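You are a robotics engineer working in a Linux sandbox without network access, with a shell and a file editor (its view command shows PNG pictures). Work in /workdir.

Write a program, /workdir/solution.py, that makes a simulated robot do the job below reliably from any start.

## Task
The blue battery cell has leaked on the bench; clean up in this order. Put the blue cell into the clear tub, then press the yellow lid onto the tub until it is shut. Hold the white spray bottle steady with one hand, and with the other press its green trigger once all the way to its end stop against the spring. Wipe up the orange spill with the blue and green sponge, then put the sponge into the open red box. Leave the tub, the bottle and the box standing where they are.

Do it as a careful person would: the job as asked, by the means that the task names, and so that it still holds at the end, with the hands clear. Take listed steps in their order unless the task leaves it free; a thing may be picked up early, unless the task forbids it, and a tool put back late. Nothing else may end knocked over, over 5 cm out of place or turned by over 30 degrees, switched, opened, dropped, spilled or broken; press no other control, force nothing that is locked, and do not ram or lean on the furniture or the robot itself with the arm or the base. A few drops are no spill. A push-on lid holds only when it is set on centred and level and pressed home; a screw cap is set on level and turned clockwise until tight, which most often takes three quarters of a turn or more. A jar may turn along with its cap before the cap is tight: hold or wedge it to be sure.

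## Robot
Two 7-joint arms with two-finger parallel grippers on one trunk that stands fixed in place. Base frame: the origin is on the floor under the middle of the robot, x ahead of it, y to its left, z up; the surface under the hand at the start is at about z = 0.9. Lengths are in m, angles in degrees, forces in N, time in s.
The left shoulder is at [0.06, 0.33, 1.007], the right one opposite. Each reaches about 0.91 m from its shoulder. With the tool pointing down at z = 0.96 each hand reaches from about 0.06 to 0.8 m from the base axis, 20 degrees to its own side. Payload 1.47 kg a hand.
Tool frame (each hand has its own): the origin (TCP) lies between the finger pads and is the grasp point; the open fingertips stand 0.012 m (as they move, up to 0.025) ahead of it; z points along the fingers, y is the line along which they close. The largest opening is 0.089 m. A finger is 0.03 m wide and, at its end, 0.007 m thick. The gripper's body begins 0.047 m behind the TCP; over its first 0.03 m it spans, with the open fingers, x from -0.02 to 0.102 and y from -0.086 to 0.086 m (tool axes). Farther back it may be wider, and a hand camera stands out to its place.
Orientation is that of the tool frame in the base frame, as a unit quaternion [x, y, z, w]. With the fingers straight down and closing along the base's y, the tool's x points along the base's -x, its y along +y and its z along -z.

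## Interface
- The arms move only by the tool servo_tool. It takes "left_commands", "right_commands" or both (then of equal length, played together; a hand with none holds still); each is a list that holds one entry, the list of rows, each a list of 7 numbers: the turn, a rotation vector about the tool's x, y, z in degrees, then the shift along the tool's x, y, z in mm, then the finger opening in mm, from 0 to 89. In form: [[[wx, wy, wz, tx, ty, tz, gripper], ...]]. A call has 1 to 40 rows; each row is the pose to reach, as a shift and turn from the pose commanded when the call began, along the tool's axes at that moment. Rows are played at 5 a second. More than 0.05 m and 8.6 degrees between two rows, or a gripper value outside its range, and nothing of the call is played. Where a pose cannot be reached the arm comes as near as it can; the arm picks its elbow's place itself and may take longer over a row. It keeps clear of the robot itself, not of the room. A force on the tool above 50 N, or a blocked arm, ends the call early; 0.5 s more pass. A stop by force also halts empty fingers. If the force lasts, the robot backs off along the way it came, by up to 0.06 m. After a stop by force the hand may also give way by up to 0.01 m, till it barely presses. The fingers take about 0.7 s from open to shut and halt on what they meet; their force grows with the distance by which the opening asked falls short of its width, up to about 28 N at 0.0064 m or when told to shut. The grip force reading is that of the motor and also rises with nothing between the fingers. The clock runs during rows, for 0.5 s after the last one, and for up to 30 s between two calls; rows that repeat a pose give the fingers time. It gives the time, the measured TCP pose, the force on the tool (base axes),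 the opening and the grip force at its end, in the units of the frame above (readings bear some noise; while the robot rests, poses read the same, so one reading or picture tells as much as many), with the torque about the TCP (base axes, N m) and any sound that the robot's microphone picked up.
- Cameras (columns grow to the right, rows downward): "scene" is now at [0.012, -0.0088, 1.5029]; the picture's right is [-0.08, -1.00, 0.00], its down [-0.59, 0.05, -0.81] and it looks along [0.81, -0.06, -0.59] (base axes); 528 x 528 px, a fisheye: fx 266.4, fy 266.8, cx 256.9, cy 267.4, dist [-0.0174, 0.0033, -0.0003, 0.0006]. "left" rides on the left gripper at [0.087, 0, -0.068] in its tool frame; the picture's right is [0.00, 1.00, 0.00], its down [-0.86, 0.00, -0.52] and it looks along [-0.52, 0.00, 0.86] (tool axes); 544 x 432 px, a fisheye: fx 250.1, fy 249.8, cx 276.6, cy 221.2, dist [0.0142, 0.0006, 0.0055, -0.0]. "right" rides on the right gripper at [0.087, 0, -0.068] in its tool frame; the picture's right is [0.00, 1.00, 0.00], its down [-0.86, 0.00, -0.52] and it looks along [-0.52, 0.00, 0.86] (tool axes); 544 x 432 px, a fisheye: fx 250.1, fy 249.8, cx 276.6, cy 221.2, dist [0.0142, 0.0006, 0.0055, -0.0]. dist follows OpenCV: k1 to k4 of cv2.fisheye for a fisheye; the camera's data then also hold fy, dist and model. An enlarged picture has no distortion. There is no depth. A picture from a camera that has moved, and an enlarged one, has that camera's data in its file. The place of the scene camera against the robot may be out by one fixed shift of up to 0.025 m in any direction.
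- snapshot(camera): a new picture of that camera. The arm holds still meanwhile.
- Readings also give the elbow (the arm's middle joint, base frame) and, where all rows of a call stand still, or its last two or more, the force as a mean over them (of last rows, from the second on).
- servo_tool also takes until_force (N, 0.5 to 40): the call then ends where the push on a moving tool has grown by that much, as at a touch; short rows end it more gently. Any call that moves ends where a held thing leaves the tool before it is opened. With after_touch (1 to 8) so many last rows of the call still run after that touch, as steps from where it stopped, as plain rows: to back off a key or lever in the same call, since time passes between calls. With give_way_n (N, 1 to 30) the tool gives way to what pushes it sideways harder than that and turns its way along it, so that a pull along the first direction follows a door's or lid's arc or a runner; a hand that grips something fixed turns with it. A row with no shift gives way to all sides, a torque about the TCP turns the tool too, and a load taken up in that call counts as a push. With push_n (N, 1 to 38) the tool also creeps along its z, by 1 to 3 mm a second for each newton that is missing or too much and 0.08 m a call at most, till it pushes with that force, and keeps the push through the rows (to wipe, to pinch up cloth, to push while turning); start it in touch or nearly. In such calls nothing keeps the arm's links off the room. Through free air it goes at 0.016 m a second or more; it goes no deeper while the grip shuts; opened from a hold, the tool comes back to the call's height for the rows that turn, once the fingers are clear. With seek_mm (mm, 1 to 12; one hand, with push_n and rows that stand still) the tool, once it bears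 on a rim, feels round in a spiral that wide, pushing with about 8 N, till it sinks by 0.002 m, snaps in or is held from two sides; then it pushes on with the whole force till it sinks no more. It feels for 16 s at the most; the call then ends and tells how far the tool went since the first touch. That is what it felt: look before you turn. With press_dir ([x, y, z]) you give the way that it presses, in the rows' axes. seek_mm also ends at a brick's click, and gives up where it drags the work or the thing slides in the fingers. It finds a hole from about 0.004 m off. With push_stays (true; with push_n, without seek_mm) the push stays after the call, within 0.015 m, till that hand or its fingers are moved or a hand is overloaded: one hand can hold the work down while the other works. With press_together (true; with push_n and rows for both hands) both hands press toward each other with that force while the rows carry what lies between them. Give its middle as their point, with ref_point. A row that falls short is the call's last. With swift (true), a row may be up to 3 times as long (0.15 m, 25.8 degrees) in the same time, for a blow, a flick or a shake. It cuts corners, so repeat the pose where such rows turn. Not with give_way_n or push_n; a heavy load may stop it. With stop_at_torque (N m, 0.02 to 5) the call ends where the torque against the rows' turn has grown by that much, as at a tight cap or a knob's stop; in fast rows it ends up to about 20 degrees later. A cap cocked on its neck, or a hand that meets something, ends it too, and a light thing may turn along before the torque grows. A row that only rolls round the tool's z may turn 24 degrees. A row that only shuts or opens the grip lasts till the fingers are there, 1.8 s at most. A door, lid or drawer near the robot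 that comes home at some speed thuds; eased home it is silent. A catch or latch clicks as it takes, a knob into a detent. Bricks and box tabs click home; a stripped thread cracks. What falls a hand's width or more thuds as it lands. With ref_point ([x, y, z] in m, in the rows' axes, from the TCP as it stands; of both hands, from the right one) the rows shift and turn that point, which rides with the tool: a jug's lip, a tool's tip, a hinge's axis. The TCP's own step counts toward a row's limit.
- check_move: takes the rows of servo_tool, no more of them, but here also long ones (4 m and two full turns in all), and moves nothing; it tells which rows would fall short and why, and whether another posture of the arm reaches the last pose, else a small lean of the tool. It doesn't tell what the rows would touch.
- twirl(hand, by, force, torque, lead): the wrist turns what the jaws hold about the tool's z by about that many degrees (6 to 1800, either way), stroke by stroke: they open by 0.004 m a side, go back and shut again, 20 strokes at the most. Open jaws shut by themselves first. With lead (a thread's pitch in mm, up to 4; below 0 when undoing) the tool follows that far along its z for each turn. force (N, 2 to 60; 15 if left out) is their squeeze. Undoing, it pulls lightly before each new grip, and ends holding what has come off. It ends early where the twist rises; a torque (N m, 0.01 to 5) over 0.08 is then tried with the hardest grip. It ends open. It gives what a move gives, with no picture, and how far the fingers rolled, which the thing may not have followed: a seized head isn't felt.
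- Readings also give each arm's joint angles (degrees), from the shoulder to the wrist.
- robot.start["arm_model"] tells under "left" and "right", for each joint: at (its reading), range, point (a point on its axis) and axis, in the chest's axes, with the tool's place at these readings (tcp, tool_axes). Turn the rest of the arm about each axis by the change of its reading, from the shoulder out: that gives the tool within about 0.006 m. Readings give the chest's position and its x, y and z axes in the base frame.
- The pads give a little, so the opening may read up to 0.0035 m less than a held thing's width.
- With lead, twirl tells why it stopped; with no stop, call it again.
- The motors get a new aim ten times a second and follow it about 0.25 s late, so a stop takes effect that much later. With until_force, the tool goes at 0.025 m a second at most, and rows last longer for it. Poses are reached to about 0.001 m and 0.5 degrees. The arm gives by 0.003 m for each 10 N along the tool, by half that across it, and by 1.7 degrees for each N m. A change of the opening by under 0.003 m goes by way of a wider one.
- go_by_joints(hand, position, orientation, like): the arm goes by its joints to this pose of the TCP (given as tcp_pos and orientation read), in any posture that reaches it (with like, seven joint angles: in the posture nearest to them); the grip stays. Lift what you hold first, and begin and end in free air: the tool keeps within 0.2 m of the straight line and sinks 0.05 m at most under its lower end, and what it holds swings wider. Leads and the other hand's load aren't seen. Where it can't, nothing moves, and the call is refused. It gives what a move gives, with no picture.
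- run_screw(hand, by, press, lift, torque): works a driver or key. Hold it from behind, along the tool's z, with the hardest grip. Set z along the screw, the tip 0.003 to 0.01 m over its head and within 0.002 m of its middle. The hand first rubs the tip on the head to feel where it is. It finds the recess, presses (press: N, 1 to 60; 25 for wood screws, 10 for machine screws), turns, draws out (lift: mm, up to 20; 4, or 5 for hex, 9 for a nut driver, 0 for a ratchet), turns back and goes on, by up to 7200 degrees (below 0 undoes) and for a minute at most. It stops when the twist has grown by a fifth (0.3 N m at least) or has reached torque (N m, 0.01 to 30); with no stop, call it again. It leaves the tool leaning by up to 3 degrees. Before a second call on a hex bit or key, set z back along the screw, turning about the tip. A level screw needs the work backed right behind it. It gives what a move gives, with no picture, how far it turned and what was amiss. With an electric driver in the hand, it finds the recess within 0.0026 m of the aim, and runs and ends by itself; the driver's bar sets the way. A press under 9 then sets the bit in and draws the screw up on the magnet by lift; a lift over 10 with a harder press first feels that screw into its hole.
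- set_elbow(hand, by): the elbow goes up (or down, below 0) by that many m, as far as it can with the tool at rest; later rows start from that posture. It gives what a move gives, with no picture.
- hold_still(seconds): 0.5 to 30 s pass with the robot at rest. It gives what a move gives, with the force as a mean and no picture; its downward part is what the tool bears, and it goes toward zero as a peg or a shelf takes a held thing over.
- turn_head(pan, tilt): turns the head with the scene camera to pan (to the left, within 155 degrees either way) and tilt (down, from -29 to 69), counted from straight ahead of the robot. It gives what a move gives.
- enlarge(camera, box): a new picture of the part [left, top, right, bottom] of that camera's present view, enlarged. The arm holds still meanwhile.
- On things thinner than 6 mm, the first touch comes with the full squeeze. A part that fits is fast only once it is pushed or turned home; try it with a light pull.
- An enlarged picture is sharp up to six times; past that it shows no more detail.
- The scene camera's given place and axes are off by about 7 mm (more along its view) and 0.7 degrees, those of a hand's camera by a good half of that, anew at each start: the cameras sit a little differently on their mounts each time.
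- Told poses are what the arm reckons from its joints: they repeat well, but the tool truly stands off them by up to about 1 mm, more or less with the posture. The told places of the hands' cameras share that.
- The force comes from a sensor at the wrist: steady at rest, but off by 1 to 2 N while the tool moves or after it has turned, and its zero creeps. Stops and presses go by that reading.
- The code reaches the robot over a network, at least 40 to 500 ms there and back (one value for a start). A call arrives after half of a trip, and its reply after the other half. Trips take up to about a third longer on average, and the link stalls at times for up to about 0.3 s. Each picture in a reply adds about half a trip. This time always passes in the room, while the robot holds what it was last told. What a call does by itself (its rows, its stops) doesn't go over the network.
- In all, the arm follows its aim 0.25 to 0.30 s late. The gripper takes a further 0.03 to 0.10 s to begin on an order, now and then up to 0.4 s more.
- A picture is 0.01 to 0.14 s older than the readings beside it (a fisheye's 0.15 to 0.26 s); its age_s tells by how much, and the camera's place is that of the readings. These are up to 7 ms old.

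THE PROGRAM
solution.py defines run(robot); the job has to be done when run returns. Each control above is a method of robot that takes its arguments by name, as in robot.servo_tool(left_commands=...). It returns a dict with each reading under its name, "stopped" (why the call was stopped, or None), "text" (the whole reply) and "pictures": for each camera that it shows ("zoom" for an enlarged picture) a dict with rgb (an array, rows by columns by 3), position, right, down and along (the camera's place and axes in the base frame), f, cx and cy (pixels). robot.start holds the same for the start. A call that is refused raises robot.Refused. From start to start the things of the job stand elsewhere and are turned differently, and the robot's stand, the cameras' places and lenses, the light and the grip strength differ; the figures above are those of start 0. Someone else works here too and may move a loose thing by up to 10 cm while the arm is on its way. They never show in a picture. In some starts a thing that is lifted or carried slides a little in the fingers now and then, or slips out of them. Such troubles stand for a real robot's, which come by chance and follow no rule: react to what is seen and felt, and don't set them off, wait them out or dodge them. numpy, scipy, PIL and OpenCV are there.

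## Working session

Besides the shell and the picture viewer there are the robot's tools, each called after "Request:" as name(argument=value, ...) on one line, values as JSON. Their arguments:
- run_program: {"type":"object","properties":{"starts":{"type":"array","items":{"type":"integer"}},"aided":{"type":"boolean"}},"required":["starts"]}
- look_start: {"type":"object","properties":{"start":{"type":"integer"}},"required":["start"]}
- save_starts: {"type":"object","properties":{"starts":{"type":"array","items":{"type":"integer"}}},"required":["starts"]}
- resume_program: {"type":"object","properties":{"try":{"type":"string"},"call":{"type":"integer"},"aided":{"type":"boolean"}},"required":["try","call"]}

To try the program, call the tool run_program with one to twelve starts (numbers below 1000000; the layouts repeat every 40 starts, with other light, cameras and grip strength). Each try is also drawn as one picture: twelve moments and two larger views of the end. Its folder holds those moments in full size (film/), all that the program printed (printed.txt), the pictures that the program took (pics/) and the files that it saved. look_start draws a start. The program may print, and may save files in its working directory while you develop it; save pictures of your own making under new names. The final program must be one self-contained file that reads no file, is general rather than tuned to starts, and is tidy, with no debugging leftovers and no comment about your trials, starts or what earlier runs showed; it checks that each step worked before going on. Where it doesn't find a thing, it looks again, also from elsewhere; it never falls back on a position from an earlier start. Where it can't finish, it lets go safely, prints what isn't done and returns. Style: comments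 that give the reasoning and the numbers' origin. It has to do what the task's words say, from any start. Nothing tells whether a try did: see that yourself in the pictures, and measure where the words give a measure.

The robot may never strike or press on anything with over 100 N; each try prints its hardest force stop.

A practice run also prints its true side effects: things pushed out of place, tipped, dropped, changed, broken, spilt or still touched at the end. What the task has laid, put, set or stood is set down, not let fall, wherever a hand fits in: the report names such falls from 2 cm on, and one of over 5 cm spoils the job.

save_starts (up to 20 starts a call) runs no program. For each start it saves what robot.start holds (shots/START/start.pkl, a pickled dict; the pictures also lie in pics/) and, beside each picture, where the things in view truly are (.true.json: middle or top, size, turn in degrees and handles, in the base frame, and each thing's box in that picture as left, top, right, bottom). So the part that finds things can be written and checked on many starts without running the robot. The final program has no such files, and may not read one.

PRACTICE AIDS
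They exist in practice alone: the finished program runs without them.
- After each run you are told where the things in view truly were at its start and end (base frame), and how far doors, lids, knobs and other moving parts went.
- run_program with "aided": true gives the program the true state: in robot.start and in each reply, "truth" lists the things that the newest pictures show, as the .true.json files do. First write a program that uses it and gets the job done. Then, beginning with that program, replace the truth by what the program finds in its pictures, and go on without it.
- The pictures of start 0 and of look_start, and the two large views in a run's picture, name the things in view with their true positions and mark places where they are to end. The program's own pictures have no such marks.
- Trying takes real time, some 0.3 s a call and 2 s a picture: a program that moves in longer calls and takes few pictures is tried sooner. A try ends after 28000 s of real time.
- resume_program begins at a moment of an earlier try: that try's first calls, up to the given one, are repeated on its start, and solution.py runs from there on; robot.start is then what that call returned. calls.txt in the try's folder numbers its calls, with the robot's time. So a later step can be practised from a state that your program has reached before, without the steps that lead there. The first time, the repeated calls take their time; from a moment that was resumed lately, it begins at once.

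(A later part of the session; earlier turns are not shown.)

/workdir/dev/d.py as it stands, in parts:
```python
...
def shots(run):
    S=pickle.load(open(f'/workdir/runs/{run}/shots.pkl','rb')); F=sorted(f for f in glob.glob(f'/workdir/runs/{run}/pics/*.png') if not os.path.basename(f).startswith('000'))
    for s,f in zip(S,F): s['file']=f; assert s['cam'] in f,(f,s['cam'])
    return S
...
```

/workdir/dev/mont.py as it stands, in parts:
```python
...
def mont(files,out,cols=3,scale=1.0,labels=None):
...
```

```bash
cd /workdir; cat src/p70* src/p76* src/p90*
```

```text
# ---------------------------------------------------------------- carrying the cell and the sponge

# Openings to approach, to hold and to let go. The sponge is soft: 38 mm holds it without a deep waist.
OPENINGS = {"cell": (0.060, 0.0, 0.028), "sponge": (0.086, 0.038, 0.070)}
HOME = {"cell": "tub", "sponge": "box"}


def standing(cell):
    return abs(cell.R[2, 2]) > 0.7


def grips(thing):
    """Costs and tool poses, in the thing's axes, that take it across its width from above. Leaning
    fingers reach a far tub. A sponge taken by one end can be hung into a far box."""
    upright = thing.name == "cell" and standing(thing)
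    along = heading(azimuth(thing.R[:, 2] if thing.name == "cell" and not upright else thing.R[:, 0]))
    kinds = [(0, 0, 0), (20, 180, 0), (35, 180, 0), (50, 180, 0)]
    if thing.name == "sponge":
        kinds += [(20, 0, 0.03), (35, 0, 0.03), (35, 180, 0.03), (55, 180, 0.03)]
    for lean, roll, back in kinds:
        R = tool(azimuth(along), lean, roll)
        # The pads' middle is 12 mm ahead of the TCP and 12 mm from the tips, which are 30 mm wide.
        lowest = BENCH + (0.003 if thing.name == "cell" else 0.009) - 0.012 * R[2, 2] + 0.015 * abs(R[2, 0])
        pads = at_height(thing.p - back * along, thing.p[2] + 0.014 if upright else max(lowest, thing.p[2]))
        yield lean / 60 + 20 * back, (thing.R.T @ (pads - 0.012 * R[:, 2] - thing.p), thing.R.T @ R)


def grasp_runs(thing, grip):
    """The grasp, and the pose 7 cm back from it, halfway between upward and along the fingers."""
    if thing.name == "cell" and standing(thing):
        side, askew = np.arange(0, 360, 15), 0
    else:
        side, askew = grid((0, 180), (0, -10, 10, -20, 20))      # the fingers straighten a thing that lies askew
    axes = thing.turned(side + askew)
    p, R = thing.p + axes @ grip[0], axes @ grip[1]
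    return [(p, R), (p + 0.07 * unit(UP - R[..., 2]), R)], np.abs(askew) / 10


def on_floor(held, R, shift, gap):
    """TCP places, from the foot of the tub or box, that leave the held thing that gap over its floor."""
    filling = placed(FILLING[held.name], 0 * shift, R @ held.R)
    return shift - R @ held.p + (FLOOR + gap - (filling[..., 2] - filling[..., 3]).min(-1))[:, None] * UP


def cell_spots(held):
    """The cell standing or lying in the tub: tool places and axes, gaps and costs."""
    yaw, pitch, x, gap = grid(np.arange(0, 360, 15), (0, 90, 180, 270), (0, -0.012, 0.012, -0.024, 0.024), (0, 0.008))
    R = turn(2, yaw) @ turn(1, pitch) @ turn(2, 90 - azimuth(held.R[1])) @ held.R.T
    cost = np.where(R[:, 2, 2] < -0.3, np.abs(x) / 0.04 + gap / 0.008, np.inf)
    return on_floor(held, R, x[:, None] * heading(yaw), gap), R, gap, cost


def settling(p, R):
    """For poses of the sponge in the box's axes: how high its middle comes to rest when it tips
    about its lowest corner, and how far it would then lie beyond the walls, 144 x 94 mm apart."""
    rows, half = np.arange(len(p)), np.array([0.048, 0.033, 0.016])
    face = (np.abs(R[:, 2]) / half * (1.3, 1.0, 0.8)).argmax(1)      # when in doubt, the worse face
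    normal = R[rows, :, face] * np.sign(R[rows, 2, face])[:, None]
    tip = Rotation.from_rotvec(unit(np.cross(normal, UP) + 1e-9) * np.arccos(np.clip(normal[:, 2:], -1, 1))).as_matrix()
    corners = p[:, None] + (balls((-1, 1), (-1, 1), (-1, 1), 0)[:, :3] * half) @ np.swapaxes(R, 1, 2)
    pivot = corners[rows, corners[..., 2].argmin(1)][:, None]
    lying = pivot + (corners - pivot) @ np.swapaxes(tip, 1, 2)
    return FLOOR + half[face], (np.abs(lying[..., :2]) - (0.072, 0.047)).max((1, 2))


def sponge_spots(job, hand, held):
    """The same for the sponge, in the box's axes. Room is short between the walls, the open lid
    and the end of the arm's reach, so random poses are bred for wide margins and for a sponge
    that sinks little and ends under the rim."""
    box, arm, random = job.things["box"], job.rig.arms[hand], np.random.default_rng(0)
    load = placed(FILLING["sponge"], held.p, held.R)
    count = 30000
    lean = random.normal(0, (12, 35, 15), (count, 3)) + random.integers(4, size=(count, 3)) * (90, 0, 180)
    R = turn(2, lean[:, 2]) @ turn(1, lean[:, 1]) @ turn(0, lean[:, 0]) @ held.R.T
    R[:count // 3] = Rotation.random(count // 3, random).as_matrix()
    low, high = np.array([(-0.045, 0.045), (-0.025, 0.025), (0, 0.03)]).T      # its place, and the gap under it
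    spot = random.uniform(low, high, (count, 3)) * random.random((count, 1))
    for step in (0.2, 0.15, 0.1, 0.07, 0.05, 0.03, 0.02, 0.0):
        p = on_floor(held, R, spot * (1, 1, 0), spot[:, 2])
        margin = np.where(R[:, 2, 2] < 0, arm.spare_reach(box.p + p @ box.R.T, box.R @ R), -1)
        some = np.argsort(margin < -0.03, kind="stable")[:5000]
        p, R, spot, margin = p[some], R[some], spot[some], margin[some]
        for rise in (0, 0.04):
            margin = np.minimum(margin, job.plan.hand_room(
                box.p + p @ box.R.T + rise * UP, box.R @ R, OPENINGS["sponge"][2], load, ("bench", "sponge")))
        middle = p + R @ held.p
        rest, beyond = settling(middle, R @ held.R)
        sink = middle[:, 2] - rest
        cost = (np.interp(sink, (0, 0.017, 0.04, 0.1), (0, 0.7, 3, 30)) + np.interp(margin, (-1, 0.002, 0.008), (1000, 2.5, 0))
                + np.maximum(np.interp(rest, (0.019, 0.033, 0.048), (0, 0.8, 6)), np.interp(beyond, (-0.002, 0.02), (0, 5))))
        best = np.argsort(cost)[:150]
        result = p[best], R[best], spot[best, 2], np.where((margin[best] > 0.002) & (sink[best] < 0.041), cost[best], np.inf)
        parents, noise = np.concatenate([best, random.choice(best, 1200)]), random.normal(0, step, (1350, 6))
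        noise[:150] = 0
        R = Rotation.from_rotvec(noise[:, :3]).as_matrix() @ R[parents]
        spot = np.clip(spot[parents] + 0.05 * noise[:, 3:], low, high)
    return result


def face_down(held):
    """The sponge's axes when it lies flat under the fingers, whichever face is up."""
    return turn(0, 0 if held.R[2, 2] < 0 else 180)


def stow_runs(job, hand, held):
    """For a place of the tub or box: the poses that set the held thing in, and those over its rim."""
    p, R, gap, cost = cell_spots(held) if held.name == "cell" else sponge_spots(job, hand, held)

    def runs(home):
        low, axes = home.p + p @ home.R.T, home.R @ R
        return [(low, axes), (low + (home.middle()[2] - BENCH + 0.012 - gap)[:, None] * UP, axes)], cost
    return runs


def in_hand(name, grip):
    return Thing(name, -grip[1].T @ grip[0], grip[1].T)


def grasp_cost(job, hand, thing, grip):
    poses, cost = grasp_runs(thing, grip)
    found = job.alone(hand, poses, OPENINGS[thing.name][0], cost, skip=(thing.name, "bench"))
    return found[0][0] if found else np.inf


def stow_cost(job, hand, held):
    poses, cost = stow_runs(job, hand, held)(job.things[HOME[held.name]])
    load = placed(FILLING[held.name], held.p, held.R)
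    found = job.alone(hand, poses, OPENINGS[held.name][2], cost, load=load, skip=(held.name, "bench"))
    return found[0][0] if found else np.inf


def choose_grip(job, name, errand=lambda hand, held: 0.0):
    """The hand and grip that take a thing best and also serve for its errand and for stowing it.
    One that cannot stow it comes last: the thing then has to be set down and taken anew."""
    options = []
    for hand in HANDS:
        for cost, grip in grips(job.things[name]):
            cost += grasp_cost(job, hand, job.things[name], grip)
            if np.isfinite(cost):
                held = in_hand(name, grip)
                options.append((cost + errand(hand, held) + min(stow_cost(job, hand, held), 12.0), hand, grip))
    options = sorted((o for o in options if np.isfinite(o[0])), key=lambda o: o[0])
    return first(options, f"way to take the {name}")[1:]


def pick(job, name, hand, grip):
    wide, squeeze, _ = OPENINGS[name]
    job.rig.fingers(hand, wide)
    (p, R), (over, _) = job.approach(hand, name, lambda thing: grasp_runs(thing, grip), wide, (name, "bench"))
    job.rig.move(hand, (over, R), p + 0.7 * (over - p))
    job.rig.move(hand, p, until_force=6)
    job.take(hand, name, squeeze)
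    job.rig.move(hand, over, speed=0.1)
    job.check_hold(hand)


def set_down(job, hand, suits=lambda thing: True):
    """Sets the held thing on a free spot of the bench, the way up that it was taken."""
    held = job.held[hand]
    level = job.things[held.name]
    x, y, yaw = grid(np.arange(0.2, 0.7, 0.05), np.arange(-0.6, 0.61, 0.05), np.arange(0, 360, 45))
    places, axes = np.column_stack([x, y, 0 * x + level.p[2]]), level.turned(yaw)
    room = job.plan.room(np.column_stack([places, 0 * x])[:, None], ("bench",))
    cost = np.where((room > 0.08) & (job.bench.inside(places) > 0.025), 5 * np.hypot(x - 0.45, y)
                    + np.interp(np.minimum(room, job.bench.inside(places)), (0, 0.08, 0.15), (6, 1, 0)), np.inf)
    p, R = holding(held, places, axes)
    job.park(OTHER[hand])
    runs = job.plan.reach(hand, [(p, R), (p + 0.06 * UP, R)], 0.03 if held.name == "lid" else OPENINGS[held.name][0],
                          cost, job.load(hand), () if held.name == "lid" else ("bench",), keep=60)
    i = job.go(hand, (run for run in runs if suits(Thing(held.name, places[run[1]], axes[run[1]]))), "to a free spot")
    job.lower(hand, p[i], beyond=0.012)
    job.let_go(hand, 0.03 if held.name == "lid" else OPENINGS[held.name][0])
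    job.back_off(hand)


def regrip(job, hand):
    """Sets the held thing down where a grip that can stow it fits."""
    name = job.held[hand].name
    takers = [(cost + stow_cost(job, h, in_hand(name, grip)), h, grip) for h in HANDS for cost, grip in grips(job.things[name])]
    cost, taker, grip = min(takers, key=lambda taker: taker[0])
    if not np.isfinite(cost):
        raise Trouble(f"there is no way into the {HOME[name]}")
    set_down(job, hand, lambda thing: grasp_cost(job, taker, thing, grip) < 2.0)


def is_home(job, name):
    """Whether the thing, as last seen, lies within the walls of its tub or box."""
    home = job.things[HOME[name]]
    x, y, z = home.R.T @ (job.things[name].p - home.p)
    return z < 0.062 and (np.hypot(x, y) < 0.042 if name == "cell" else abs(x) < 0.06 and abs(y) < 0.04)


def stow(job, name):
    """Brings the cell into the tub or the sponge into the box, from the bench or from a hand."""
    home, release = HOME[name], OPENINGS[name][2]
    for _ in range(3):
        if not job.holder(name):
            if is_home(job, name):
                return
            pick(job, name, *choose_grip(job, name))
        hand = job.holder(name)
        if np.isfinite(stow_cost(job, hand, job.held[hand])):
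            break
        regrip(job, hand)
    else:
        raise Trouble(f"no grip brings the {name} into the {home}")
    (p, R), (over, _) = job.approach(hand, home, stow_runs(job, hand, job.held[hand]), release, ("bench",))
    job.check_hold(hand)
    job.rig.move(hand, (over, R))
    job.lower(hand, p, beyond=0.008)
    job.let_go(hand, release)
    job.rig.move(hand, over, speed=0.08)
    view = job.inspect(home, hand)
    job.spot(name, [view])
    if not is_home(job, name):
        raise Trouble(f"the {name} is not in the {home}")


def tub_the_cell(job):
    job.inspect("tub")
    stow(job, "cell")


def box_the_sponge(job):
    if not job.holder("sponge"):
        job.inspect("box")
    stow(job, "sponge")

# ---------------------------------------------------------------- the spill

SWATH = np.array([0.030, 0.018])    # half length and half width of the part of the sponge that bears


def stroke_runs(job, held, spill):
    """Straight strokes over the spill, with the sponge turned any way, each cut to the longest
    piece on which the hand stays clear. Gives the runs (end, start, over the start), and which
    spill points each one covers."""
    yaw, axis, lane = grid(np.arange(0, 360, 15), (0, 1), np.arange(-0.06, 0.061, 0.01))
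    axis = axis.astype(int)
    along, across = heading(yaw + 90 * axis), heading(yaw + 90 * axis + 90)
    middle = at_height(spill.mean(0), BENCH + 0.016) + lane[:, None] * across
    u = np.einsum("npk,nk->np", spill - middle[:, None], along)
    near = np.abs(np.einsum("npk,nk->np", spill - middle[:, None], across)) < SWATH[1 - axis][:, None]
    steps = np.linspace(np.where(near, u, 0).min(1) - 0.025, np.where(near, u, 0).max(1) + 0.025, 9).T
    p, R = holding(held, middle[:, None] + steps[..., None] * along[:, None], (turn(2, yaw) @ face_down(held))[:, None])
    free = np.zeros(steps.shape, bool)
    useful = near.any(1)
    free[useful] = job.plan.hand_room(p[useful], R[useful], OPENINGS["sponge"][1], placed(FILLING["sponge"], held.p, held.R),
                                      ("bench", "sponge")) > 0.006
    length = np.zeros(steps.shape, int)
    for k in range(steps.shape[1]):
        length[:, k] = (length[:, k - 1] + 1) * free[:, k]
    rows, last = np.arange(len(yaw)), length.argmax(1)
    begin = np.minimum(last - length[rows, last] + 1, last)
    reach = SWATH[axis][:, None] - 0.005
    covered = near & (u > steps[rows, begin][:, None] - reach) & (u < steps[rows, last][:, None] + reach) & (last > begin)[:, None]
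    return [(p[rows, last], R[:, 0]), (p[rows, begin], R[:, 0]), (p[rows, begin] + 0.04 * UP, R[:, 0])], covered


def best_stroke(job, hand, held, spill):
    poses, covered = stroke_runs(job, held, spill)
    cost = np.where(covered.any(1), 6 * (1 - covered.mean(1)), np.inf)
    found = job.alone(hand, poses, OPENINGS["sponge"][1], cost, 3, load=placed(FILLING["sponge"], held.p, held.R), skip=("bench", "sponge"))
    return found, poses, covered


def wipe(job):
    job.inspect("box")
    job.spill = find_spill([job.face(job.nearer(job.spill.mean(0)), job.spill.mean(0))], job)
    if not job.holder("sponge"):
        job.inspect("sponge")

        def errand(hand, held):
            return min((stroke[0] for stroke in best_stroke(job, hand, held, job.spill[::4])[0]), default=np.inf)

        pick(job, "sponge", *choose_grip(job, "sponge", errand))
    hand, middle = job.holder("sponge"), job.spill.mean(0)
    for _ in range(4):
        left = job.spill
        while len(left):
            found, poses, covered = best_stroke(job, hand, job.held[hand], left)
            if not found:
                break
            i = job.go(hand, found, "to the spill")
            (end, R), (start, _), (over, _) = [(p[i], R[i]) for p, R in poses]
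            job.rig.move(hand, (over, R))
            job.check_hold(hand)
            if not job.lower(hand, start + 0.004 * UP, force=2.5, beyond=0.012):
                raise Trouble("the sponge did not touch the bench")
            z = job.rig.pose(hand)[0][2]
            job.rig.move(hand, at_height(end, z), at_height(start, z), speed=0.08)
            job.rig.move(hand, over)
            left = left[~covered[i]]
        job.spill = find_spill([job.face(hand, middle)], job)
        if not len(job.spill):
            return
    raise Trouble("some of the spill is left")

# ---------------------------------------------------------------- the whole job

STEPS = [("look over the bench", survey),
         ("put the cell into the tub", tub_the_cell),
         ("shut the tub", shut_the_tub),
         ("spray once", spray),
         ("wipe up the spill", wipe),
         ("put the sponge into the box", box_the_sponge)]


def recover(job):
    """After a mishap: notes what the hands have lost, takes them clear and looks at everything anew."""
    job.rig.call("hold_still", seconds=1.0)
    for hand in HANDS:
        if job.held[hand] and not job.holds(hand):
            job.let_go(hand, job.rig.width(hand) + 0.01)
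        job.back_off(hand)
    if job.bench:
        find_things(job)


def persist(job, what, step):
    """Tries a step up to five times; every step takes up the work from where things stand."""
    for attempt in range(5):
        try:
            if attempt:
                recover(job)
            return step(job) or True
        except Trouble as trouble:
            print(f"While trying to {what}: {trouble}")
    return False


def stand_clear(job):
    """Sets down whatever is still in a hand, and parks both."""
    for hand in HANDS:
        if job.held[hand]:
            set_down(job, hand)
        job.back_off(hand)
    for hand in HANDS:
        job.park(hand)


def run(robot):
    job = Job(robot)
    todo = list(STEPS)
    while todo and persist(job, *todo[0]):
        todo.pop(0)
    persist(job, "take the hands clear", stand_clear)
    print("Not done: " + "; ".join(what for what, _ in todo) if todo else "All done.")
```

```bash
cd /workdir; cat src/p72* src/p74*
```

```text
# ---------------------------------------------------------------- the lid

# The lid is wider than the fingers open. So it is slid till it juts out over the bench's edge,
# with its middle 15 mm inside, and is pinched there, the tips 12 mm deep.
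INSET, PINCH = 0.015, LID_RADIUS - 0.012 + tip_ahead(LID_HEIGHT)


def pinch_run(lid, az, roll):
    """Level fingers, one under and one over the lid: the pinch, and the pose 4 cm before it."""
    R = tool(az, 88, roll)
    p = lid + LID_HEIGHT / 2 * UP - PINCH * heading(az)
    return [(p, R), (p - 0.04 * R[..., 2], R)]


def pinched(roll):
    """The lid in the axes of the tool that pinches it."""
    R = tool(0, 90, roll).T
    return Thing("lid", R @ np.array([PINCH, 0, -LID_HEIGHT / 2]), R)


def cover_runs(tub, held):
    """The lid too far over the tub, its far side low, so that its skirt hangs outside the far rim
    while the lower finger still clears the near one."""
    az = np.arange(0, 360, 10)
    p, R = holding(held, tub.p + (TUB_HEIGHT + 0.002) * UP + BEYOND * heading(az), turn(2, az) @ turn(1, SLOPE))
    return [(p, R), (p + 0.04 * UP, R)], 0.0


BEYOND, SLOPE, PULL, QUICK, LIFT = 0.012, 12, 0.007, 0.2, 0.001


def slide_runs(lid, goal):
    """The fingers, 70 mm apart, stand behind the lid like the sides of a V and so keep it centred."""
    way = unit(goal - lid)
    R = tool(azimuth(way), 0, np.array([0, 180]))
    behind = (0.014 + np.sqrt(LID_RADIUS ** 2 - 0.035 ** 2)) * way
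    low = (0.0025 + tip_ahead(0.07)) * UP
    start, end = lid - behind + low - 0.014 * way, goal - behind + low
    return [(end + 0 * R[:, 0], R), (start + 0 * R[:, 0], R), (start + 0.07 * UP + 0 * R[:, 0], R)], 0.0


def choose_edge(job):
    """The hand, the spot at the bench's edge and the pinch there, for which all of the way works."""
    lid, tub = job.things["lid"].p, job.things["tub"]
    spots, inward = job.bench.edge_spots(INSET)
    index, slant, roll = grid(range(len(spots)), np.arange(-45, 46, 15), (90, -90))
    index = index.astype(int)
    way = np.linspace(lid, spots, 12).swapaxes(0, 1)
    free = job.plan.room(np.concatenate([way[:, :, None] + ring(LID_RADIUS, 0.008, 12), np.full(way.shape[:2] + (12, 1), 0.008)], -1),
                         ("bench", "lid")).min(-1) > 0
    cost = np.where(free[index], 4 * np.linalg.norm(spots[index] - lid, axis=-1) + np.abs(slant) / 100, np.inf)
    options = []
    for hand in HANDS:
        for side in (90, -90):
            held = pinched(side)
            cover = job.alone(hand, cover_runs(tub, held)[0], 0.015, load=placed(FILLING["lid"], held.p, held.R), skip=("tub", "lid"))
            run = pinch_run(spots[index], inward[index] + slant, side)
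            for total, i, _ in cover and job.alone(hand, run, 0.03, np.where(roll == side, cost, np.inf), skip=("lid",), keep=12):
                slide = job.alone(hand, slide_runs(lid, spots[index[i]])[0], 0.07, skip=("bench", "lid"))
                if slide:
                    options.append((total + cover[0][0] + slide[0][0], hand, spots[index[i]], inward[index[i]] + slant[i], side))
    return first(sorted(options, key=lambda o: o[0]), "way to pinch the lid")[1:]


def slide_lid(job, hand, goal):
    job.rig.fingers(hand, 0.07)
    (end, R), (start, _), (over, _) = job.approach(hand, "lid", lambda lid: slide_runs(lid.p, goal), 0.07, ("bench", "lid"))
    job.rig.move(hand, (over, R), start + 0.02 * UP)
    job.rig.move(hand, start, until_force=5)
    job.rig.move(hand, end, speed=0.06, rest=1)
    back = end + 0.012 * unit(start - end)
    job.rig.move(hand, back, back + 0.08 * UP)
    job.note(Thing("lid", goal, np.eye(3)))


def pinch_lid(job, hand, az, roll):
    job.inspect("lid", hand)
    job.rig.fingers(hand, 0.03)
    run = pinch_run(job.things["lid"].p, az, roll)
    job.go(hand, job.plan.reach(hand, run, 0.03, skip=("bench", "lid")), "to pinch the lid")
    job.eyes.view(hand)
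    (p, R), _ = run
    job.rig.move(hand, (p, R), until_force=5)
    job.take(hand, "lid", 0.0)
    job.held[hand] = pinched(roll)
    job.check_hold(hand)
    # Up and inward, so that it is over the bench should it slip.
    job.rig.move(hand, p + 0.015 * UP, p + 0.06 * UP + 0.02 * heading(az), speed=0.08)
    job.check_hold(hand)
    job.eyes.view(hand)


def cover_tub(job, hand):
    (p, R), (over, _) = job.approach(hand, "tub", lambda tub: cover_runs(tub, job.held[hand]), 0.015, ("tub",))
    job.check_hold(hand)
    job.rig.move(hand, (over, R))
    if not job.lower(hand, p, force=1.5):
        raise Trouble("the lid met no rim")
    # Drawn back along its own slope, just clear of the rim, the skirt hooks the tub and centres it.
    back = turn(2, azimuth(R[:, 2])) @ turn(1, SLOPE) @ (-1, 0, 0)
    p = at_height(p, job.rig.pose(hand)[0][2] + LIFT)
    job.rig.move(hand, (p, R))
    p = p + (BEYOND + PULL) * back
    job.rig.move(hand, p, speed=0.012)
    job.eyes.view(hand)
    job.let_go(hand, 0.014)
    job.rig.move(hand, p + 0.038 * back, speed=QUICK)
    job.rig.move(hand, p + 0.05 * back + 0.05 * UP)


def press_runs(lid):
    """Shut fingers on the lid's middle; where they lean, it is their lower corner that presses."""
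    az, lean, roll = grid(np.arange(0, 360, 20), (0, 20, 35, 50), (0, 180))
    R = tool(az, lean, roll)
    corner = -0.015 * np.sign(R[:, 2, 0].round(6))[:, None] * R[:, :, 0]
    p = at_height(lid.p, BENCH + SHUT_HEIGHT) - tip_ahead(0.0) * R[:, :, 2] - corner
    return [(p, R), (p + 0.06 * UP, R)], lean / 30


def press_lid(job, hand):
    """Tells whether the lid is home: it snaps at about 13 N, and one that rides on the rim stays 4 mm too high."""
    job.rig.fingers(hand, 0.0)
    (p, R), (over, _) = job.approach(hand, "lid", press_runs, 0.0, ("lid", "tub"))
    job.rig.move(hand, (over, R))
    job.lower(hand, p + 0.004 * UP, beyond=0.01)
    job.rig.glide(hand, p - 0.014 * UP, speed=0.008, until_force=22)
    snapped = "snap" in job.rig.state["text"]
    job.rig.move(hand, p + 0.012 * UP, speed=0.05)
    home = snapped or job.lower(hand, p) and job.rig.pose(hand)[0][2] < p[2] + 0.0015
    job.rig.move(hand, over)
    return home


def nudge_runs(lid, tub):
    """A lid that rides on the rim hangs lowest where it juts out. Pushed from there with the back
    of the shut fingers, it slides till its skirt meets the tub, and drops into place."""
    out = heading(azimuth(lid.p - tub.p))
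    lean, roll = grid((0, -20, 20, -40, 40), (0, 180))
    R = tool(azimuth(out) + 90, lean, roll)
    tips = at_height(tub.p, BENCH + TUB_HEIGHT - 0.012) - tip_ahead(0.0) * R[:, :, 2]
    start = tips + (np.linalg.norm((lid.p - tub.p)[:2]) + LID_RADIUS + 0.020) * out
    return [(tips + (LID_RADIUS + 0.002) * out, R), (start, R), (start + 0.05 * UP, R)], np.abs(lean) / 40


def nudge_lid(job):
    poses, cost = nudge_runs(job.things["lid"], job.things["tub"])
    costs = {hand: job.alone(hand, poses, 0.0, cost, skip=("lid", "tub")) for hand in HANDS}
    hand = min(HANDS, key=lambda h: costs[h][0][0] if costs[h] else np.inf)
    job.park(OTHER[hand])
    job.rig.fingers(hand, 0.0)
    i = job.go(hand, job.plan.reach(hand, poses, 0.0, cost, skip=("lid", "tub")), "to centre the lid")
    end, start, over = (p[i] for p, _ in poses)
    job.rig.move(hand, start, until_force=4)
    job.rig.move(hand, end, speed=0.012)
    job.rig.move(hand, start, over)


def lid_on_tub(job):
    x, y, z = job.things["lid"].p - job.things["tub"].p
    return z > 0.06 and np.hypot(x, y) < 0.05


def shut_the_tub(job):
    if not job.holder("lid") and not lid_on_tub(job):
        job.inspect("lid")
        hand, spot, az, roll = choose_edge(job)
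        slide_lid(job, hand, spot)
        pinch_lid(job, hand, az, roll)
    if job.holder("lid"):
        cover_tub(job, job.holder("lid"))
    hand = job.nearer(job.things["tub"].p)
    for _ in range(4):
        job.spot("tub", [job.inspect("lid", hand)])
        if not lid_on_tub(job):
            raise Trouble("the lid is not on the tub")
        if np.linalg.norm((job.things["lid"].p - job.things["tub"].p)[:2]) < 0.012 and press_lid(job, hand):
            return
        job.spot("tub", [job.inspect("lid", hand)])
        nudge_lid(job)
    raise Trouble("the lid does not go home")

# ---------------------------------------------------------------- the spray

TRIGGER = np.array([0.046, 0.0, 0.209])     # near the trigger's free end, in the bottle's axes
STROKE = 0.017                              # how far that point travels to the end stop


def hold_runs(bottle):
    """Holds close to the trigger's height, so that its push cannot tip the bottle: by the flat
    sides of the head, from any side that is square to them, or by the collar from behind."""
    tilt, roll = grid(np.arange(-60, 91, 15), (0, 180))
    head = tool(0 * tilt, tilt, roll), np.tile([-0.012, 0, 0.249], (len(tilt), 1)), np.abs(tilt - 20) / 150
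    az, tilt, roll = grid((-30, -15, 15, 30), (75, 90), (0, 180))
    collar = tool(az, tilt, roll), np.tile([0, 0, 0.208], (len(az), 1)), 0.8 + np.abs(az) / 60
    R, pads, cost = (np.concatenate(both) for both in zip(head, collar))
    p, R = bottle.p + (pads - 0.013 * R[:, :, 2]) @ bottle.R.T, bottle.R @ R
    return [(p, R), (p - 0.07 * R[:, :, 2], R)], cost


def trigger_runs(bottle):
    """Shut fingers, flat, push the trigger back: with their tip where they come from the front,
    with their corner or their side where they come from the side."""
    slant, tilt, roll = grid(np.arange(-120, 121, 10), (90, 75, 60, 105), (90, -90))
    R = bottle.R @ tool(180 + slant, tilt, roll)
    back = -bottle.R[:, 0]
    side = 0.015 * np.clip(np.abs(slant) / 40, 0, 1) * np.sign(R[:, :, 0] @ back)
    depth = tip_ahead(0.0) - 0.012 * np.clip((np.abs(slant) - 50) / 30, 0, 1)
    p = bottle.p + bottle.R @ TRIGGER - side[:, None] * R[:, :, 0] - depth[:, None] * R[:, :, 2]
    cost = (np.abs(slant) / 100) ** 3 + np.abs(tilt - 90) / 60
    return [(p + (STROKE + 0.004) * back, R), (p, R), (p - 0.035 * back, R)], cost


def choose_hold(job, bottle):
    """The hand and the hold that leave the other hand the best way to the trigger, or None."""
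    options = []
    (holds, hold_cost), (pushes, push_cost) = hold_runs(bottle), trigger_runs(bottle)
    for hand in HANDS:
        if job.plan.reach(OTHER[hand], pushes, 0.0, push_cost, skip=("bottle",), other=None):
            for cost, i, postures in job.alone(hand, holds, 0.06, hold_cost, skip=("bottle",), keep=8):
                holder = np.concatenate(job.plan.body(hand, postures[0], 0.024))
                for more, _, _ in job.plan.reach(OTHER[hand], pushes, 0.0, push_cost, skip=("bottle",), other=holder):
                    options.append((cost + more, hand, i))
    return min(options, default=None)


def push_trigger(job, hand):
    """One stroke. The spring takes 5 N at first and 10 N at the end, so 13 N after a full travel
    is the end stop. The holding hand works against what its own arm gives."""
    rig, holder, bottle = job.rig, OTHER[hand], job.things["bottle"]
    poses, cost = trigger_runs(bottle)
    back = -bottle.R[:, 0]
    rig.fingers(hand, 0.0)
    i = job.go(hand, job.plan.reach(hand, poses, 0.0, cost, skip=("bottle",)), "to the trigger")
    p, R = poses[1][0][i], poses[1][1][i]
    job.eyes.view(hand)
    rig.move(hand, (p - 0.010 * back, R), speed=0.05, rest=3)
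    zero, anchor, (steady, axes) = rig.force(hand), rig.pose(holder)[0], rig.aim[holder]
    depth, force, touch, against = -0.010, 0.0, None, 0.0
    while force < 13 and depth < 0.045:
        depth += 0.004 if force < 8.5 else 0.002
        against += 0.7 * (rig.pose(holder)[0] - anchor) @ back
        stopped = rig.rows({hand: [(p + depth * back, R, 0.0)] * 3, holder: [(steady - against * back, axes, 0.0)] * 3})
        force, apart = (zero - rig.force(hand)) @ back, (rig.pose(hand)[0] - rig.pose(holder)[0]) @ back
        touch = apart if touch is None and force > 2 else touch
        if stopped:
            break
    job.eyes.view(hand)
    rig.rows({hand: [(p + d * back, R, 0.0) for d in np.linspace(depth, -0.035, 7)[1:]],
              holder: [(steady - s * against * back, axes, 0.0) for s in (0.6, 0.3, 0, 0, 0, 0)]})
    if force < 13 or apart - touch < 0.011:
        raise Trouble(f"the trigger did not go to its stop: {force:.0f} N at the end")
    job.sprayed = True


def spray(job):
    if job.sprayed:      # only once, whatever went wrong afterwards
        return
    job.inspect("bottle")
    choice = choose_hold(job, job.things["bottle"])
    if choice is None:
        raise Trouble("the two hands cannot both reach the bottle")
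    _, hand, index = choice

    def runs(bottle):
        poses, cost = hold_runs(bottle)
        return poses, np.where(np.arange(len(cost)) == index, cost, np.inf)

    job.rig.fingers(hand, 0.06)
    (p, R), (over, _) = job.approach(hand, "bottle", runs, 0.06, ("bottle",))
    job.rig.move(hand, (over, R))
    job.rig.move(hand, p, until_force=4)
    try:
        if not 0.018 < job.rig.fingers(hand, 0.0) < 0.036:
            raise Trouble("the fingers did not close on the bottle's head")
        push_trigger(job, OTHER[hand])
        job.park(OTHER[hand])
    finally:
        job.rig.fingers(hand, 0.06)
        job.rig.glide(hand, over, speed=0.08)
```

```bash
cd /workdir; for f in aid fix tail mock d v t6 t8 t9; do echo "## $f"; cat dev/$f.py; done; cat dev/par.sh
```

```text
## aid
import pickle,time,traceback
np.set_printoptions(precision=4,suppress=True,linewidth=200)
LOG=open('log.txt','w'); SHOTS=[]; TRUTH={}; STATE={'n':0,'step':'start','bias':np.zeros(3)}
def log(*a): print(*a,file=LOG,flush=True)
def upd(r):
    for t in r.get('truth') or []:
        if t['name']=='battery cell' and 0.9045<t['foot_top_z'][0]<0.912 and np.linalg.norm(np.array(t['centre'][:2])-STATE.get('tray',np.array(t['centre'][:2])))<0.13: continue
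        o=TRUTH.get(t['name'])
        if o and (np.linalg.norm(np.array(o['centre'])-t['centre'])>0.0015 or o.get('now')!=t.get('now')): log('      moved',t['name'],o['centre'],'->',t['centre'],'tilt',t.get('tilt'),'yaw',t.get('yaw'),t.get('now',''))
        TRUTH[t['name']]=t
_call=Rig.call
def call(s,name,**a):
    t0=s.state['t']; r=_call(s,name,**a); STATE['n']+=1
    h=a.get('hand') or ('left' if 'left_commands' in a else 'right' if 'right_commands' in a else None)
    if h and h+'_tcp_pos' in r:
        extra=[l for l in r['text'].split('\n') if not l.startswith(('t:','left_','right_','chest','head','left joints','right joints','stopped in'))]
        dq=np.abs(np.array(r[h+'_joint angles'])-a['like']).max().round() if 'like' in a else ''
        log(STATE['n'],name[:5],h[0],r['t'],r[h+'_tcp_pos'],'F',r[h+'_force'],'w',r[h+'_grip_width'],r[h+'_finger_force'],dq,(r['stopped'] or '')[:120],*extra)
    else: log(STATE['n'],name,a)
    upd(r); return r
Rig.call=call
class Eyes:
    def __init__(s,rig): s.rig=rig
    def view(s,cam):
        r=s.rig.call('snapshot',camera=cam); pic=r['pictures'][cam]; job=STATE['job']
        SHOTS.append(dict(n=STATE['n'],cam=cam,step=STATE['step'],by=[f.name for f in traceback.extract_stack()[-5:-1]],truth=dict(TRUTH),seen=[t['name'] for t in r['truth']],
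            state={k:v for k,v in s.rig.state.items() if k not in('pictures','truth','text')},held={h:(v.name,v.p,v.R) for h,v in job.held.items() if v}))
        pickle.dump(SHOTS,open('shots.pkl','wb')); return pic
def locate(name,views,job):
    t=true_thing(name,TRUTH[NAMES[name]]); o=job.things.get(name)
    if name=='sponge' and o is not None and t.R[:,0]@o.R[:,0]<0: t.R=t.turned(180)
    if name=='tub' and job.holder('lid'): t.p=t.p+STATE['bias']
    return t
def find_spill(views,job):
    p=views[0]; c=STATE['spill']; X,Y=np.meshgrid(np.arange(-.09,.09,.004),np.arange(-.09,.09,.004)); P=c+np.stack([X.ravel(),Y.ravel(),0*X.ravel()],1)
    d=P-p['position']; x=d@p['right'];y=d@p['down'];z=d@p['along']; r=np.hypot(x,y)+1e-12; th=np.arctan2(r,z); k=p['dist']; t2=th*th
    s=th*(1+t2*(k[0]+t2*(k[1]+t2*(k[2]+t2*k[3]))))/r; uv=np.clip(np.round(np.column_stack([p['cx']+p['f']*x*s,p['cy']+p['fy']*y*s])).astype(int),0,[543,431])
    hsv=cv2.cvtColor(p['rgb'],cv2.COLOR_RGB2HSV)[uv[:,1],uv[:,0]].astype(int)
    m=(hsv[:,0]>9)&(hsv[:,0]<23)&(hsv[:,1]>60)&(hsv[:,2]>110); log('      spill points',m.sum()); return P[m] if m.sum()>1 else P[:0]
def find_things(job):
    for h in HANDS:
        if not job.held[h]: job.park(h)
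    job.eyes.view('scene')
    for h in HANDS:
        if not job.held[h]: job.face(h,STATE['spill'],0.4); break
    for n in NAMES:
        if not job.holder(n): job.note(locate(n,None,job))
def survey(job):
    STATE['job']=job; rig=job.rig; upd(rig.robot.start)
    rig.call('turn_head',pan=0,tilt=45); job.lookout(); job.eyes.view('scene')
    lid=TRUTH['tub lid']; o,R=dev_frame(lid); STATE['tray']=(o+R@[0.835,0.36,0])[:2]; STATE['spill']=at_height(o+R@[0.517,0,0],0.9)
    dev_world(job,lid)
    for k in NAMES: job.note(locate(k,None,job))
    job.spill=STATE['spill'][None]
    c=np.mean([t.p for t in job.things.values()],0); f=heading(azimuth(c)); s=np.cross(UP,f)
    for h,side in (('left',1),('right',-1)): job.face(h,at_height(c+0.12*f+side*0.25*s,0.9),0.45)
    job.park('right'); rig.call('turn_head',pan=float(azimuth(c)),tilt=45); job.eyes.view('scene')
    k=int(round(job.things['cell'].p[0]*1000+job.things['tub'].p[1]*1000))
    STATE['bias']=VARIANT(k)
def VARIANT(k):
    global QUICK
    b=np.array([[0.002,-0.002,0],[0,0.003,0],[0,-0.004,0],[0.003,0,0],[-0.003,0,0],[0.002,0.003,0]][k%6]); QUICK=[0.2,0.03][k//6%2]
    print('bias',b,'quick',QUICK); return b
## fix
def dev_frame(lid):
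    """bench frame from the lid's truth: start-1 frame -> base"""
    R=turn(2,lid['yaw']+90); return at_height(lid['centre'],0)-R@np.array([0.42,0.3,0]),R
def dev_world(job,lid):
    o,R=dev_frame(lid)
    job.bench=Bench(o+R@np.array([0.7,0.15,0]),lid['yaw']+90,(0.4,0.7))
    O=job.plan.obstacles
    O['bench']=job.bench.solids()
    O['clutter']=[b.moved(o,R) for b in (block((0.655,0.815),(-0.335,-0.105),(0.9,0.97)),block((0.76,0.815),(-0.33,-0.2),(0.9,1.03)),block((0.71,0.81),(-0.175,-0.125),(0.9,1.13)),
        block((0.76,0.92),(0.26,0.46),(0.9,0.98)),block((0.83,1.05),(0.55,0.8),(0.9,1.04)),block((1.03,1.1),(-0.55,0.02),(0.9,1.04)),block((0.57,0.79),(-0.53,-0.35),(0.9,0.925)),
        block((0.3,1.2),(-1.2,-0.6),(0,1.02)),block((0.75,1.3),(-1.2,-0.6),(0,2)),block((0.2,1.2),(0.9,1.5),(0,1.1)))]
def true_thing(name,t):
    if name=='sponge':
        C=np.array(t['corners']); e=C[1]-C[0]
        if np.linalg.norm(e[:2])<0.075: e=C[2]-C[1]
        return Thing(name,t['centre'],turn(2,azimuth(e)))
    foot=at_height(t['centre'],t['foot_top_z'][0] if name=='lid' else 0.9)
    if name=='cell': return Thing(name,t['centre'],np.eye(3) if t['tilt']<45 else turn(2,t['yaw'])@turn(1,90))
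    if name=='bottle': return Thing(name,foot+0.0045*heading(t['yaw']),turn(2,t['yaw']+180))
    return Thing(name,foot,turn(2,t['yaw']) if name=='box' else np.eye(3))
NAMES={'cell':'battery cell','tub':'sample tub','lid':'tub lid','sponge':'cleaning sponge','box':'reject box','bottle':'spray bottle'}
## tail

_persist=persist
def persist(job,what,step):
    STATE['step']=step.__name__; STATE['job']=job; log('==',step.__name__)
    def logged(job):
        try: return step(job)
        except Trouble: log(traceback.format_exc()); raise
    ok=_persist(job,what,logged)
    return ok or GO_ON
GO_ON=False
## mock
# kinematic dry run of the planning on saved layouts: python3 mock.py [starts]
from h import *
import traceback
SRC=sorted(glob.glob('/workdir/src/p*.py'))
for f in SRC:
    if 'p5' not in f and 'p9' not in f: exec(compile(open(f).read(),f,'exec'))
exec(open('/workdir/dev/fix.py').read())
SP=pickle.load(open('/workdir/dev/spills.pkl','rb'))
LIDS={0:(0.88,-0.2,90),21:(0.83,-0.25,90),8:(0.52,0.3,-90),31:(0.52,0.3,-90)}
class Eyes:
    def __init__(s,rig): pass
    def view(s,c): return None
def locate(name,views,job):
    t=job.things[name]
    if name=='sponge' and t.p[2]>0.935 and not job.holder(name):
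        b=job.things['box']; return Thing(name,at_height(t.p,0.93),t.R)
    return t
def find_spill(views,job): return job.spill[:0] if job.holder('sponge') else job.spill
class Done(Exception): pass
_pt=push_trigger
def push_trigger(j,h):
    try: _pt(j,h)
    except Done: j.rig.move(h,j.rig.pose(h)[0]+0.025*j.things['bottle'].R[:,0])
class Bot:
    class Refused(Exception): pass
    def __init__(s,st): s.start=dict(st); s.st={k:v for k,v in st.items() if k not in('pictures','arm_model')}; s.st.update(stopped=None,text='snap'); s.legs=0; s.deg=0; s.nrows=0
    def set(s,h,q):
        p,R=s.job.rig.arms[h].pose(q); s.st=dict(s.st); s.st[h+'_joint angles']=q; s.st[h+'_tcp_pos']=p; s.st[h+'_orientation']=Rotation.from_matrix(R).as_quat()
    def go_by_joints(s,hand,position,orientation,like):
        s.legs+=1; s.deg+=np.abs(np.array(like)-s.st[hand+'_joint angles']).max(); s.set(hand,np.array(like)); s.st['stopped']=None; return s.st
    def servo_tool(s,until_force=None,**k):
        if len([c for c in k if 'commands' in c])==2: s.st=dict(s.st); s.st['left_force']=s.st['right_force']=np.array(s.st['left_force'])+0; s.two=getattr(s,'two',0)+1; raise Trouble('trigger ok') if 0 else Done()
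        h='left' if 'left_commands' in k else 'right'; arm=s.job.rig.arms[h]; q=np.array(s.st[h+'_joint angles']); p0,R0=s.job.rig.aim[h]
        for r in k[h+'_commands'][0]:
            s.nrows+=1
            q,miss=arm.follow(q,p0+R0@np.array(r[3:6])/1000,R0@Rotation.from_rotvec(r[:3],degrees=True).as_matrix())
            if miss>0.002 or arm.slack(q)<0: s.warn.add(f'short:{s.step}')
        s.set(h,q); g=r[6]/1000; held=s.job.held[h]
        s.st[h+'_grip_width']=max(g,{'cell':0.018,'lid':0.009,'sponge':0.038}[held.name] if held else {'shut_the_tub':0.009,'tub_the_cell':0.018}.get(s.step,0.024))
        s.st[h+'_finger_force']=4
        s.st['stopped']='touch' if until_force in(1.5,2,2.5,22) else None
        return s.st
def setup(n):
    T=truth(n); bot=Bot(start(n)); job=Job(bot); bot.job=job; bot.warn=set(); bot.step='survey'
    if n in LIDS: T['tub lid']={'centre':[*LIDS[n][:2],0.905],'yaw':LIDS[n][2],'foot_top_z':[0.9,0.909]}
    job.lookout(); dev_world(job,T['tub lid'])
    for k,v in NAMES.items(): job.note(true_thing(k,T[v]))
    job.spill=SP[n][::2]
    for h in HANDS: job.park(h)
    return bot,job
if __name__=='__main__':
  steps=os.environ.get('STEPS','tub_the_cell,shut_the_tub,spray,wipe,box_the_sponge').split(',')
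  for n in [int(a) for a in sys.argv[1:]] or STARTS:
    t=time.time(); bot,job=setup(n); out=[]
    for st in steps:
        bot.step=st; l=bot.legs
        try: globals()[st](job); out.append(f'{bot.legs-l}')
        except Trouble as e:
            out.append(f'[{st}: {e}]')
            for h in HANDS:
                if job.held[h]: job.held[h]=None
            for h in HANDS: bot.set(h,job.rest[h][0][2][0]); job.rig.state=bot.st; job.rig.aim[h]=job.rig.pose(h)
    if 'box_the_sponge' in steps:
        b,g=job.things['box'],job.things['sponge']; out.append('z %.0f'%(1000*g.p[2]-900)); out.append('rest %.0f beyond %.0f'%tuple(1000*v[0] for v in settling(((g.p-b.p)@b.R)[None],(b.R.T@g.R)[None])))
    print(n,*out,'deg',int(bot.deg),'rows',bot.nrows,bot.warn or '',f'{time.time()-t:.0f}s',flush=True)
## d
# dataset of logged pictures with truth
from h import *
def shots(run):
    S=pickle.load(open(f'/workdir/runs/{run}/shots.pkl','rb')); F=sorted(f for f in glob.glob(f'/workdir/runs/{run}/pics/*.png') if not os.path.basename(f).startswith('000'))
    for s,f in zip(S,F): s['file']=f; assert s['cam'] in f,(f,s['cam'])
    return S
RUNS=[os.path.basename(d) for d in sorted(glob.glob('/workdir/runs/01[02]_start*'))]
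if __name__=='__main__':
    for i,s in enumerate(shots(sys.argv[1])): print(i,os.path.basename(s['file']),s['step'],s['by'][-3:],{h:v[0] for h,v in s['held'].items()})
## v
from d import *
for f in sorted(glob.glob('/workdir/src/p*.py')):
    if 'p9' not in f: exec(compile(open(f).read(),f,'exec'))
exec(open('/workdir/dev/fix.py').read())
from mont import mont
_st=start(1); ARMS={h:Arm(_st['arm_model'][h],np.array(_st['chest position'])) for h in HANDS}
def tpose(s,h): return np.array(s['state'][h+'_tcp_pos']),Rotation.from_quat(s['state'][h+'_orientation']).as_matrix()
def mk(s,mount=np.zeros(3),load=True):
    sp=[]
    for h in HANDS:
        p,R=tpose(s,h); sp.append(placed(sight_spheres(s['state'][h+'_grip_width']),p,R))
        if h in s['held'] and load: n,a,B=s['held'][h]; sp.append(placed(placed(FILLING[n]+(0,0,0,0.008),a,B),p,R))
        if h!=s['cam']: sp+=[placed(x,*f) for x,f in zip(LINK_SPHERES,ARMS[h].frames(s['state'][h+'_joint angles']))]
    pic=loadpic(s['file']); v=View(pic,tpose(s,s['cam'])[1]@mount,np.vstack(sp)); v.rgb=pic['rgb']; return v
def overlay(v):
    im=np.dstack([np.clip(v.layers['grey']*130,0,255)]*3)
    for c,col in dict(red=(0,0,255),orange=(0,140,255),yellow=(0,255,255),green=(0,255,0),blue=(255,80,0)).items():
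        m=v.layers[c][...,None]; im=im*(1-m)+m*np.array(col)
    f=v.layers['free'][...,None]; return (im*(0.6+0.4*f)+(1-f)*np.array([70,0,70])).clip(0,255).astype(np.uint8)
## t6
import mock
from mock import *
def thick(a,roll,back):
    d=np.array([np.sin(np.radians(a)),-np.cos(np.radians(a)),0]); y=np.array([0,0,1.0])*(1 if roll else -1)
    R=np.column_stack([np.cross(y,d),y,d]); pads=np.array([-back,0.019,0]); return pads-0.012*d,R
for n in [int(a) for a in sys.argv[1:]] or STARTS:
    bot,job=setup(n); b=job.things['box']; out=[]
    for hand in HANDS:
        res=[]
        for a,roll,back in ((0,0,0),(30,0,0.02),(30,1,0.02),(55,1,0.03),(55,0,0.03)):
            held=in_hand('sponge',thick(a,roll,back)); OPENINGS['sponge']=(0.06,0.012,0.042)
            p,R,gap,cost=sponge_spots(job,hand,held); low,ax=b.p+p@b.R.T,b.R@R
            f=job.alone(hand,[(low,ax),(low+0.07*UP,ax)],0.042,cost,load=placed(FILLING['sponge'],held.p,held.R),skip=('sponge','bench'))
            if f:
                i=f[0][1]; m=p[i]+R[i]@held.p; rest,bey=settling(m[None],(R[i]@held.R)[None]); res.append((f[0][0],f'a{a}r{roll} c{f[0][0]:.1f} sink{1000*(m[2]-rest[0]):.0f} rest{1000*rest[0]:.0f}'))
        out.append(hand[0]+':'+(min(res)[1] if res else '-'))
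    print(n,np.round(b.p[:2],2),int(azimuth(b.R[:,0])),*out,flush=True)
## t8
from v import *
C=pickle.load(open('/workdir/dev/cal.pkl','rb'))
def err(t,T):
    e=(t.p-T.p)*1000; a=wrap(azimuth(t.R[:,0])-azimuth(T.R[:,0]),180 if t.name=='sponge' else 360)
    return f"{e[0]:3.0f},{e[1]:3.0f}"+(f" z{e[2]:.0f}" if abs(e[2])>3 else '')+(f" {a:4.0f}d" if t.name in('sponge','box','bottle') else '')
if __name__=='__main__':
  for r in sys.argv[1:] or RUNS:
    S=shots(r); V=[mk(s,C[r][s['cam']][0]) for s in S[:5] if s['cam']!='scene']; o,Rb=dev_frame(S[0]['truth']['tub lid']); B=Bench(o+Rb@np.array([0.7,0.15,0]),azimuth(Rb[:,0]),(0.4,0.7)); out=[]; t1=time.time()
    for k in ('cell','lid','sponge','box','bottle'):
        t0=time.time(); t,q=search(k,V,lambda p:B.inside(p)>0); T=true_thing(k,S[0]['truth'][NAMES[k]])
        out.append(f"{k} {err(t,T)} q{q:.2f}" if t else k+' none')
    print(r[-7:],' | '.join(out),f'{time.time()-t1:.0f}s',flush=True)
## t9
from v import *
def show(v,t,sc=2.5):
    P=Patch(v,t); ticks=(np.arange(PATCH*sc)-PATCH*sc/2)/P.focal/sc; n=len(ticks)
    w=v.project(v.p+np.dstack([*np.meshgrid(ticks,ticks),np.ones((n,n))])@P.R.T).astype(np.float32); im=cv2.remap(v.rgb[...,::-1].copy(),w,None,cv2.INTER_CUBIC)
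    for d in painted(t,[P])[0]:
        cs,_=cv2.findContours((cv2.resize(d,(n,n))>0.5).astype(np.uint8),cv2.RETR_LIST,cv2.CHAIN_APPROX_NONE); cv2.drawContours(im,cs,-1,(255,0,255),1)
    return im
if __name__=='__main__':
    ims=[];L=[]
    for r in RUNS:
        for i,s in enumerate(shots(r)):
            if s['cam']=='scene' or not(s['by'][-1]=='push_trigger' or i==1) or len(ims)>=24: continue
            if s['truth']['spray bottle'].get('x') or (s['by'][-1]=='push_trigger' and s is not [x for x in shots(r) if x['by'][-1]=='push_trigger'][0] and s['n']!=[x for x in shots(r) if x['by'][-1]=='push_trigger'][0]['n']): continue
            v=mk(s); T=true_thing('bottle',s['truth'][NAMES['bottle']])
            if Patch(v,T).free.mean()<0.6: continue
            t=fit(T,[v],ON_BENCH); ims.append(show(v,t)); L.append(f"{r[-4:]} {i} q{match(t,[v]):.2f} {np.round((t.p-T.p)[:2]*1000)} {wrap(azimuth(t.R[:,0])-azimuth(T.R[:,0])):.0f}")
    mont(ims,'/tmp/m.png',6,1.0,L)
s=$1; set -- $(cat R.txt); n=$(( $# / 2 )); python3 $s ${@:1:$n} > /tmp/a.txt 2>&1 & python3 $s ${@:$((n+1))} > /tmp/b.txt 2>&1; wait; cat /tmp/a.txt /tmp/b.txt
```

```bash
cd /workdir/dev; cat h.py mont.py; cat > s1.py <<'E'
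from v import *
ims=[];L=[]
for r in ('010_start1','010_start6','010_start7'):
    for i,s in enumerate(shots(r)[:6]):
        if i in (0,1,3,5): ims.append(cv2.resize(cv2.imread(s['file']),(544,432))); L.append(f'{r[-2:]} {i}')
mont(ims,'/tmp/m.png',4,0.85,L)
E
python3 s1.py
```

```text
import numpy as np, cv2, pickle, json, glob, os, sys, time
from scipy.spatial.transform import Rotation
np.set_printoptions(precision=4,suppress=True,linewidth=170)
def start(s): return pickle.load(open(f'/workdir/shots/{s}/start.pkl','rb'))
def loadpic(f):
    p=json.load(open(f[:-4]+'.json')); p={k:(np.array(v) if isinstance(v,list) else v) for k,v in p.items()}; p['rgb']=cv2.imread(f)[...,::-1].copy(); return p
def truth(s):
    T={}
    for f in glob.glob(f'/workdir/shots/{s}/pics/*.true.json'):
        for t in json.load(open(f))['things']:
            if t['name']=='battery cell' and t['foot_top_z'][0]>0.904: continue
            T[t['name']]=t
    return T
STARTS=[s for s in range(40) if s!=13]
import sys,cv2,numpy as np
def mont(files,out,cols=3,scale=1.0,labels=None):
    ims=[cv2.imread(f) if isinstance(f,str) else f for f in files]
    ims=[cv2.resize(i,None,fx=scale,fy=scale,interpolation=cv2.INTER_AREA if scale<1 else cv2.INTER_CUBIC) for i in ims]
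    h=max(i.shape[0] for i in ims);w=max(i.shape[1] for i in ims)
    rows=(len(ims)+cols-1)//cols
    M=np.zeros((rows*h,cols*w,3),np.uint8)
    for k,i in enumerate(ims):
        r,c=divmod(k,cols);M[r*h:r*h+i.shape[0],c*w:c*w+i.shape[1]]=i
        l=labels[k] if labels else (files[k][-28:] if isinstance(files[k],str) else str(k))
        cv2.putText(M,l,(c*w+3,r*h+14),0,0.45,(0,0,0),3);cv2.putText(M,l,(c*w+3,r*h+14),0,0.45,(0,255,255),1)
    cv2.imwrite(out,M)
if __name__=='__main__':
    mont(sys.argv[4:],sys.argv[1],int(sys.argv[2]),float(sys.argv[3]))
```

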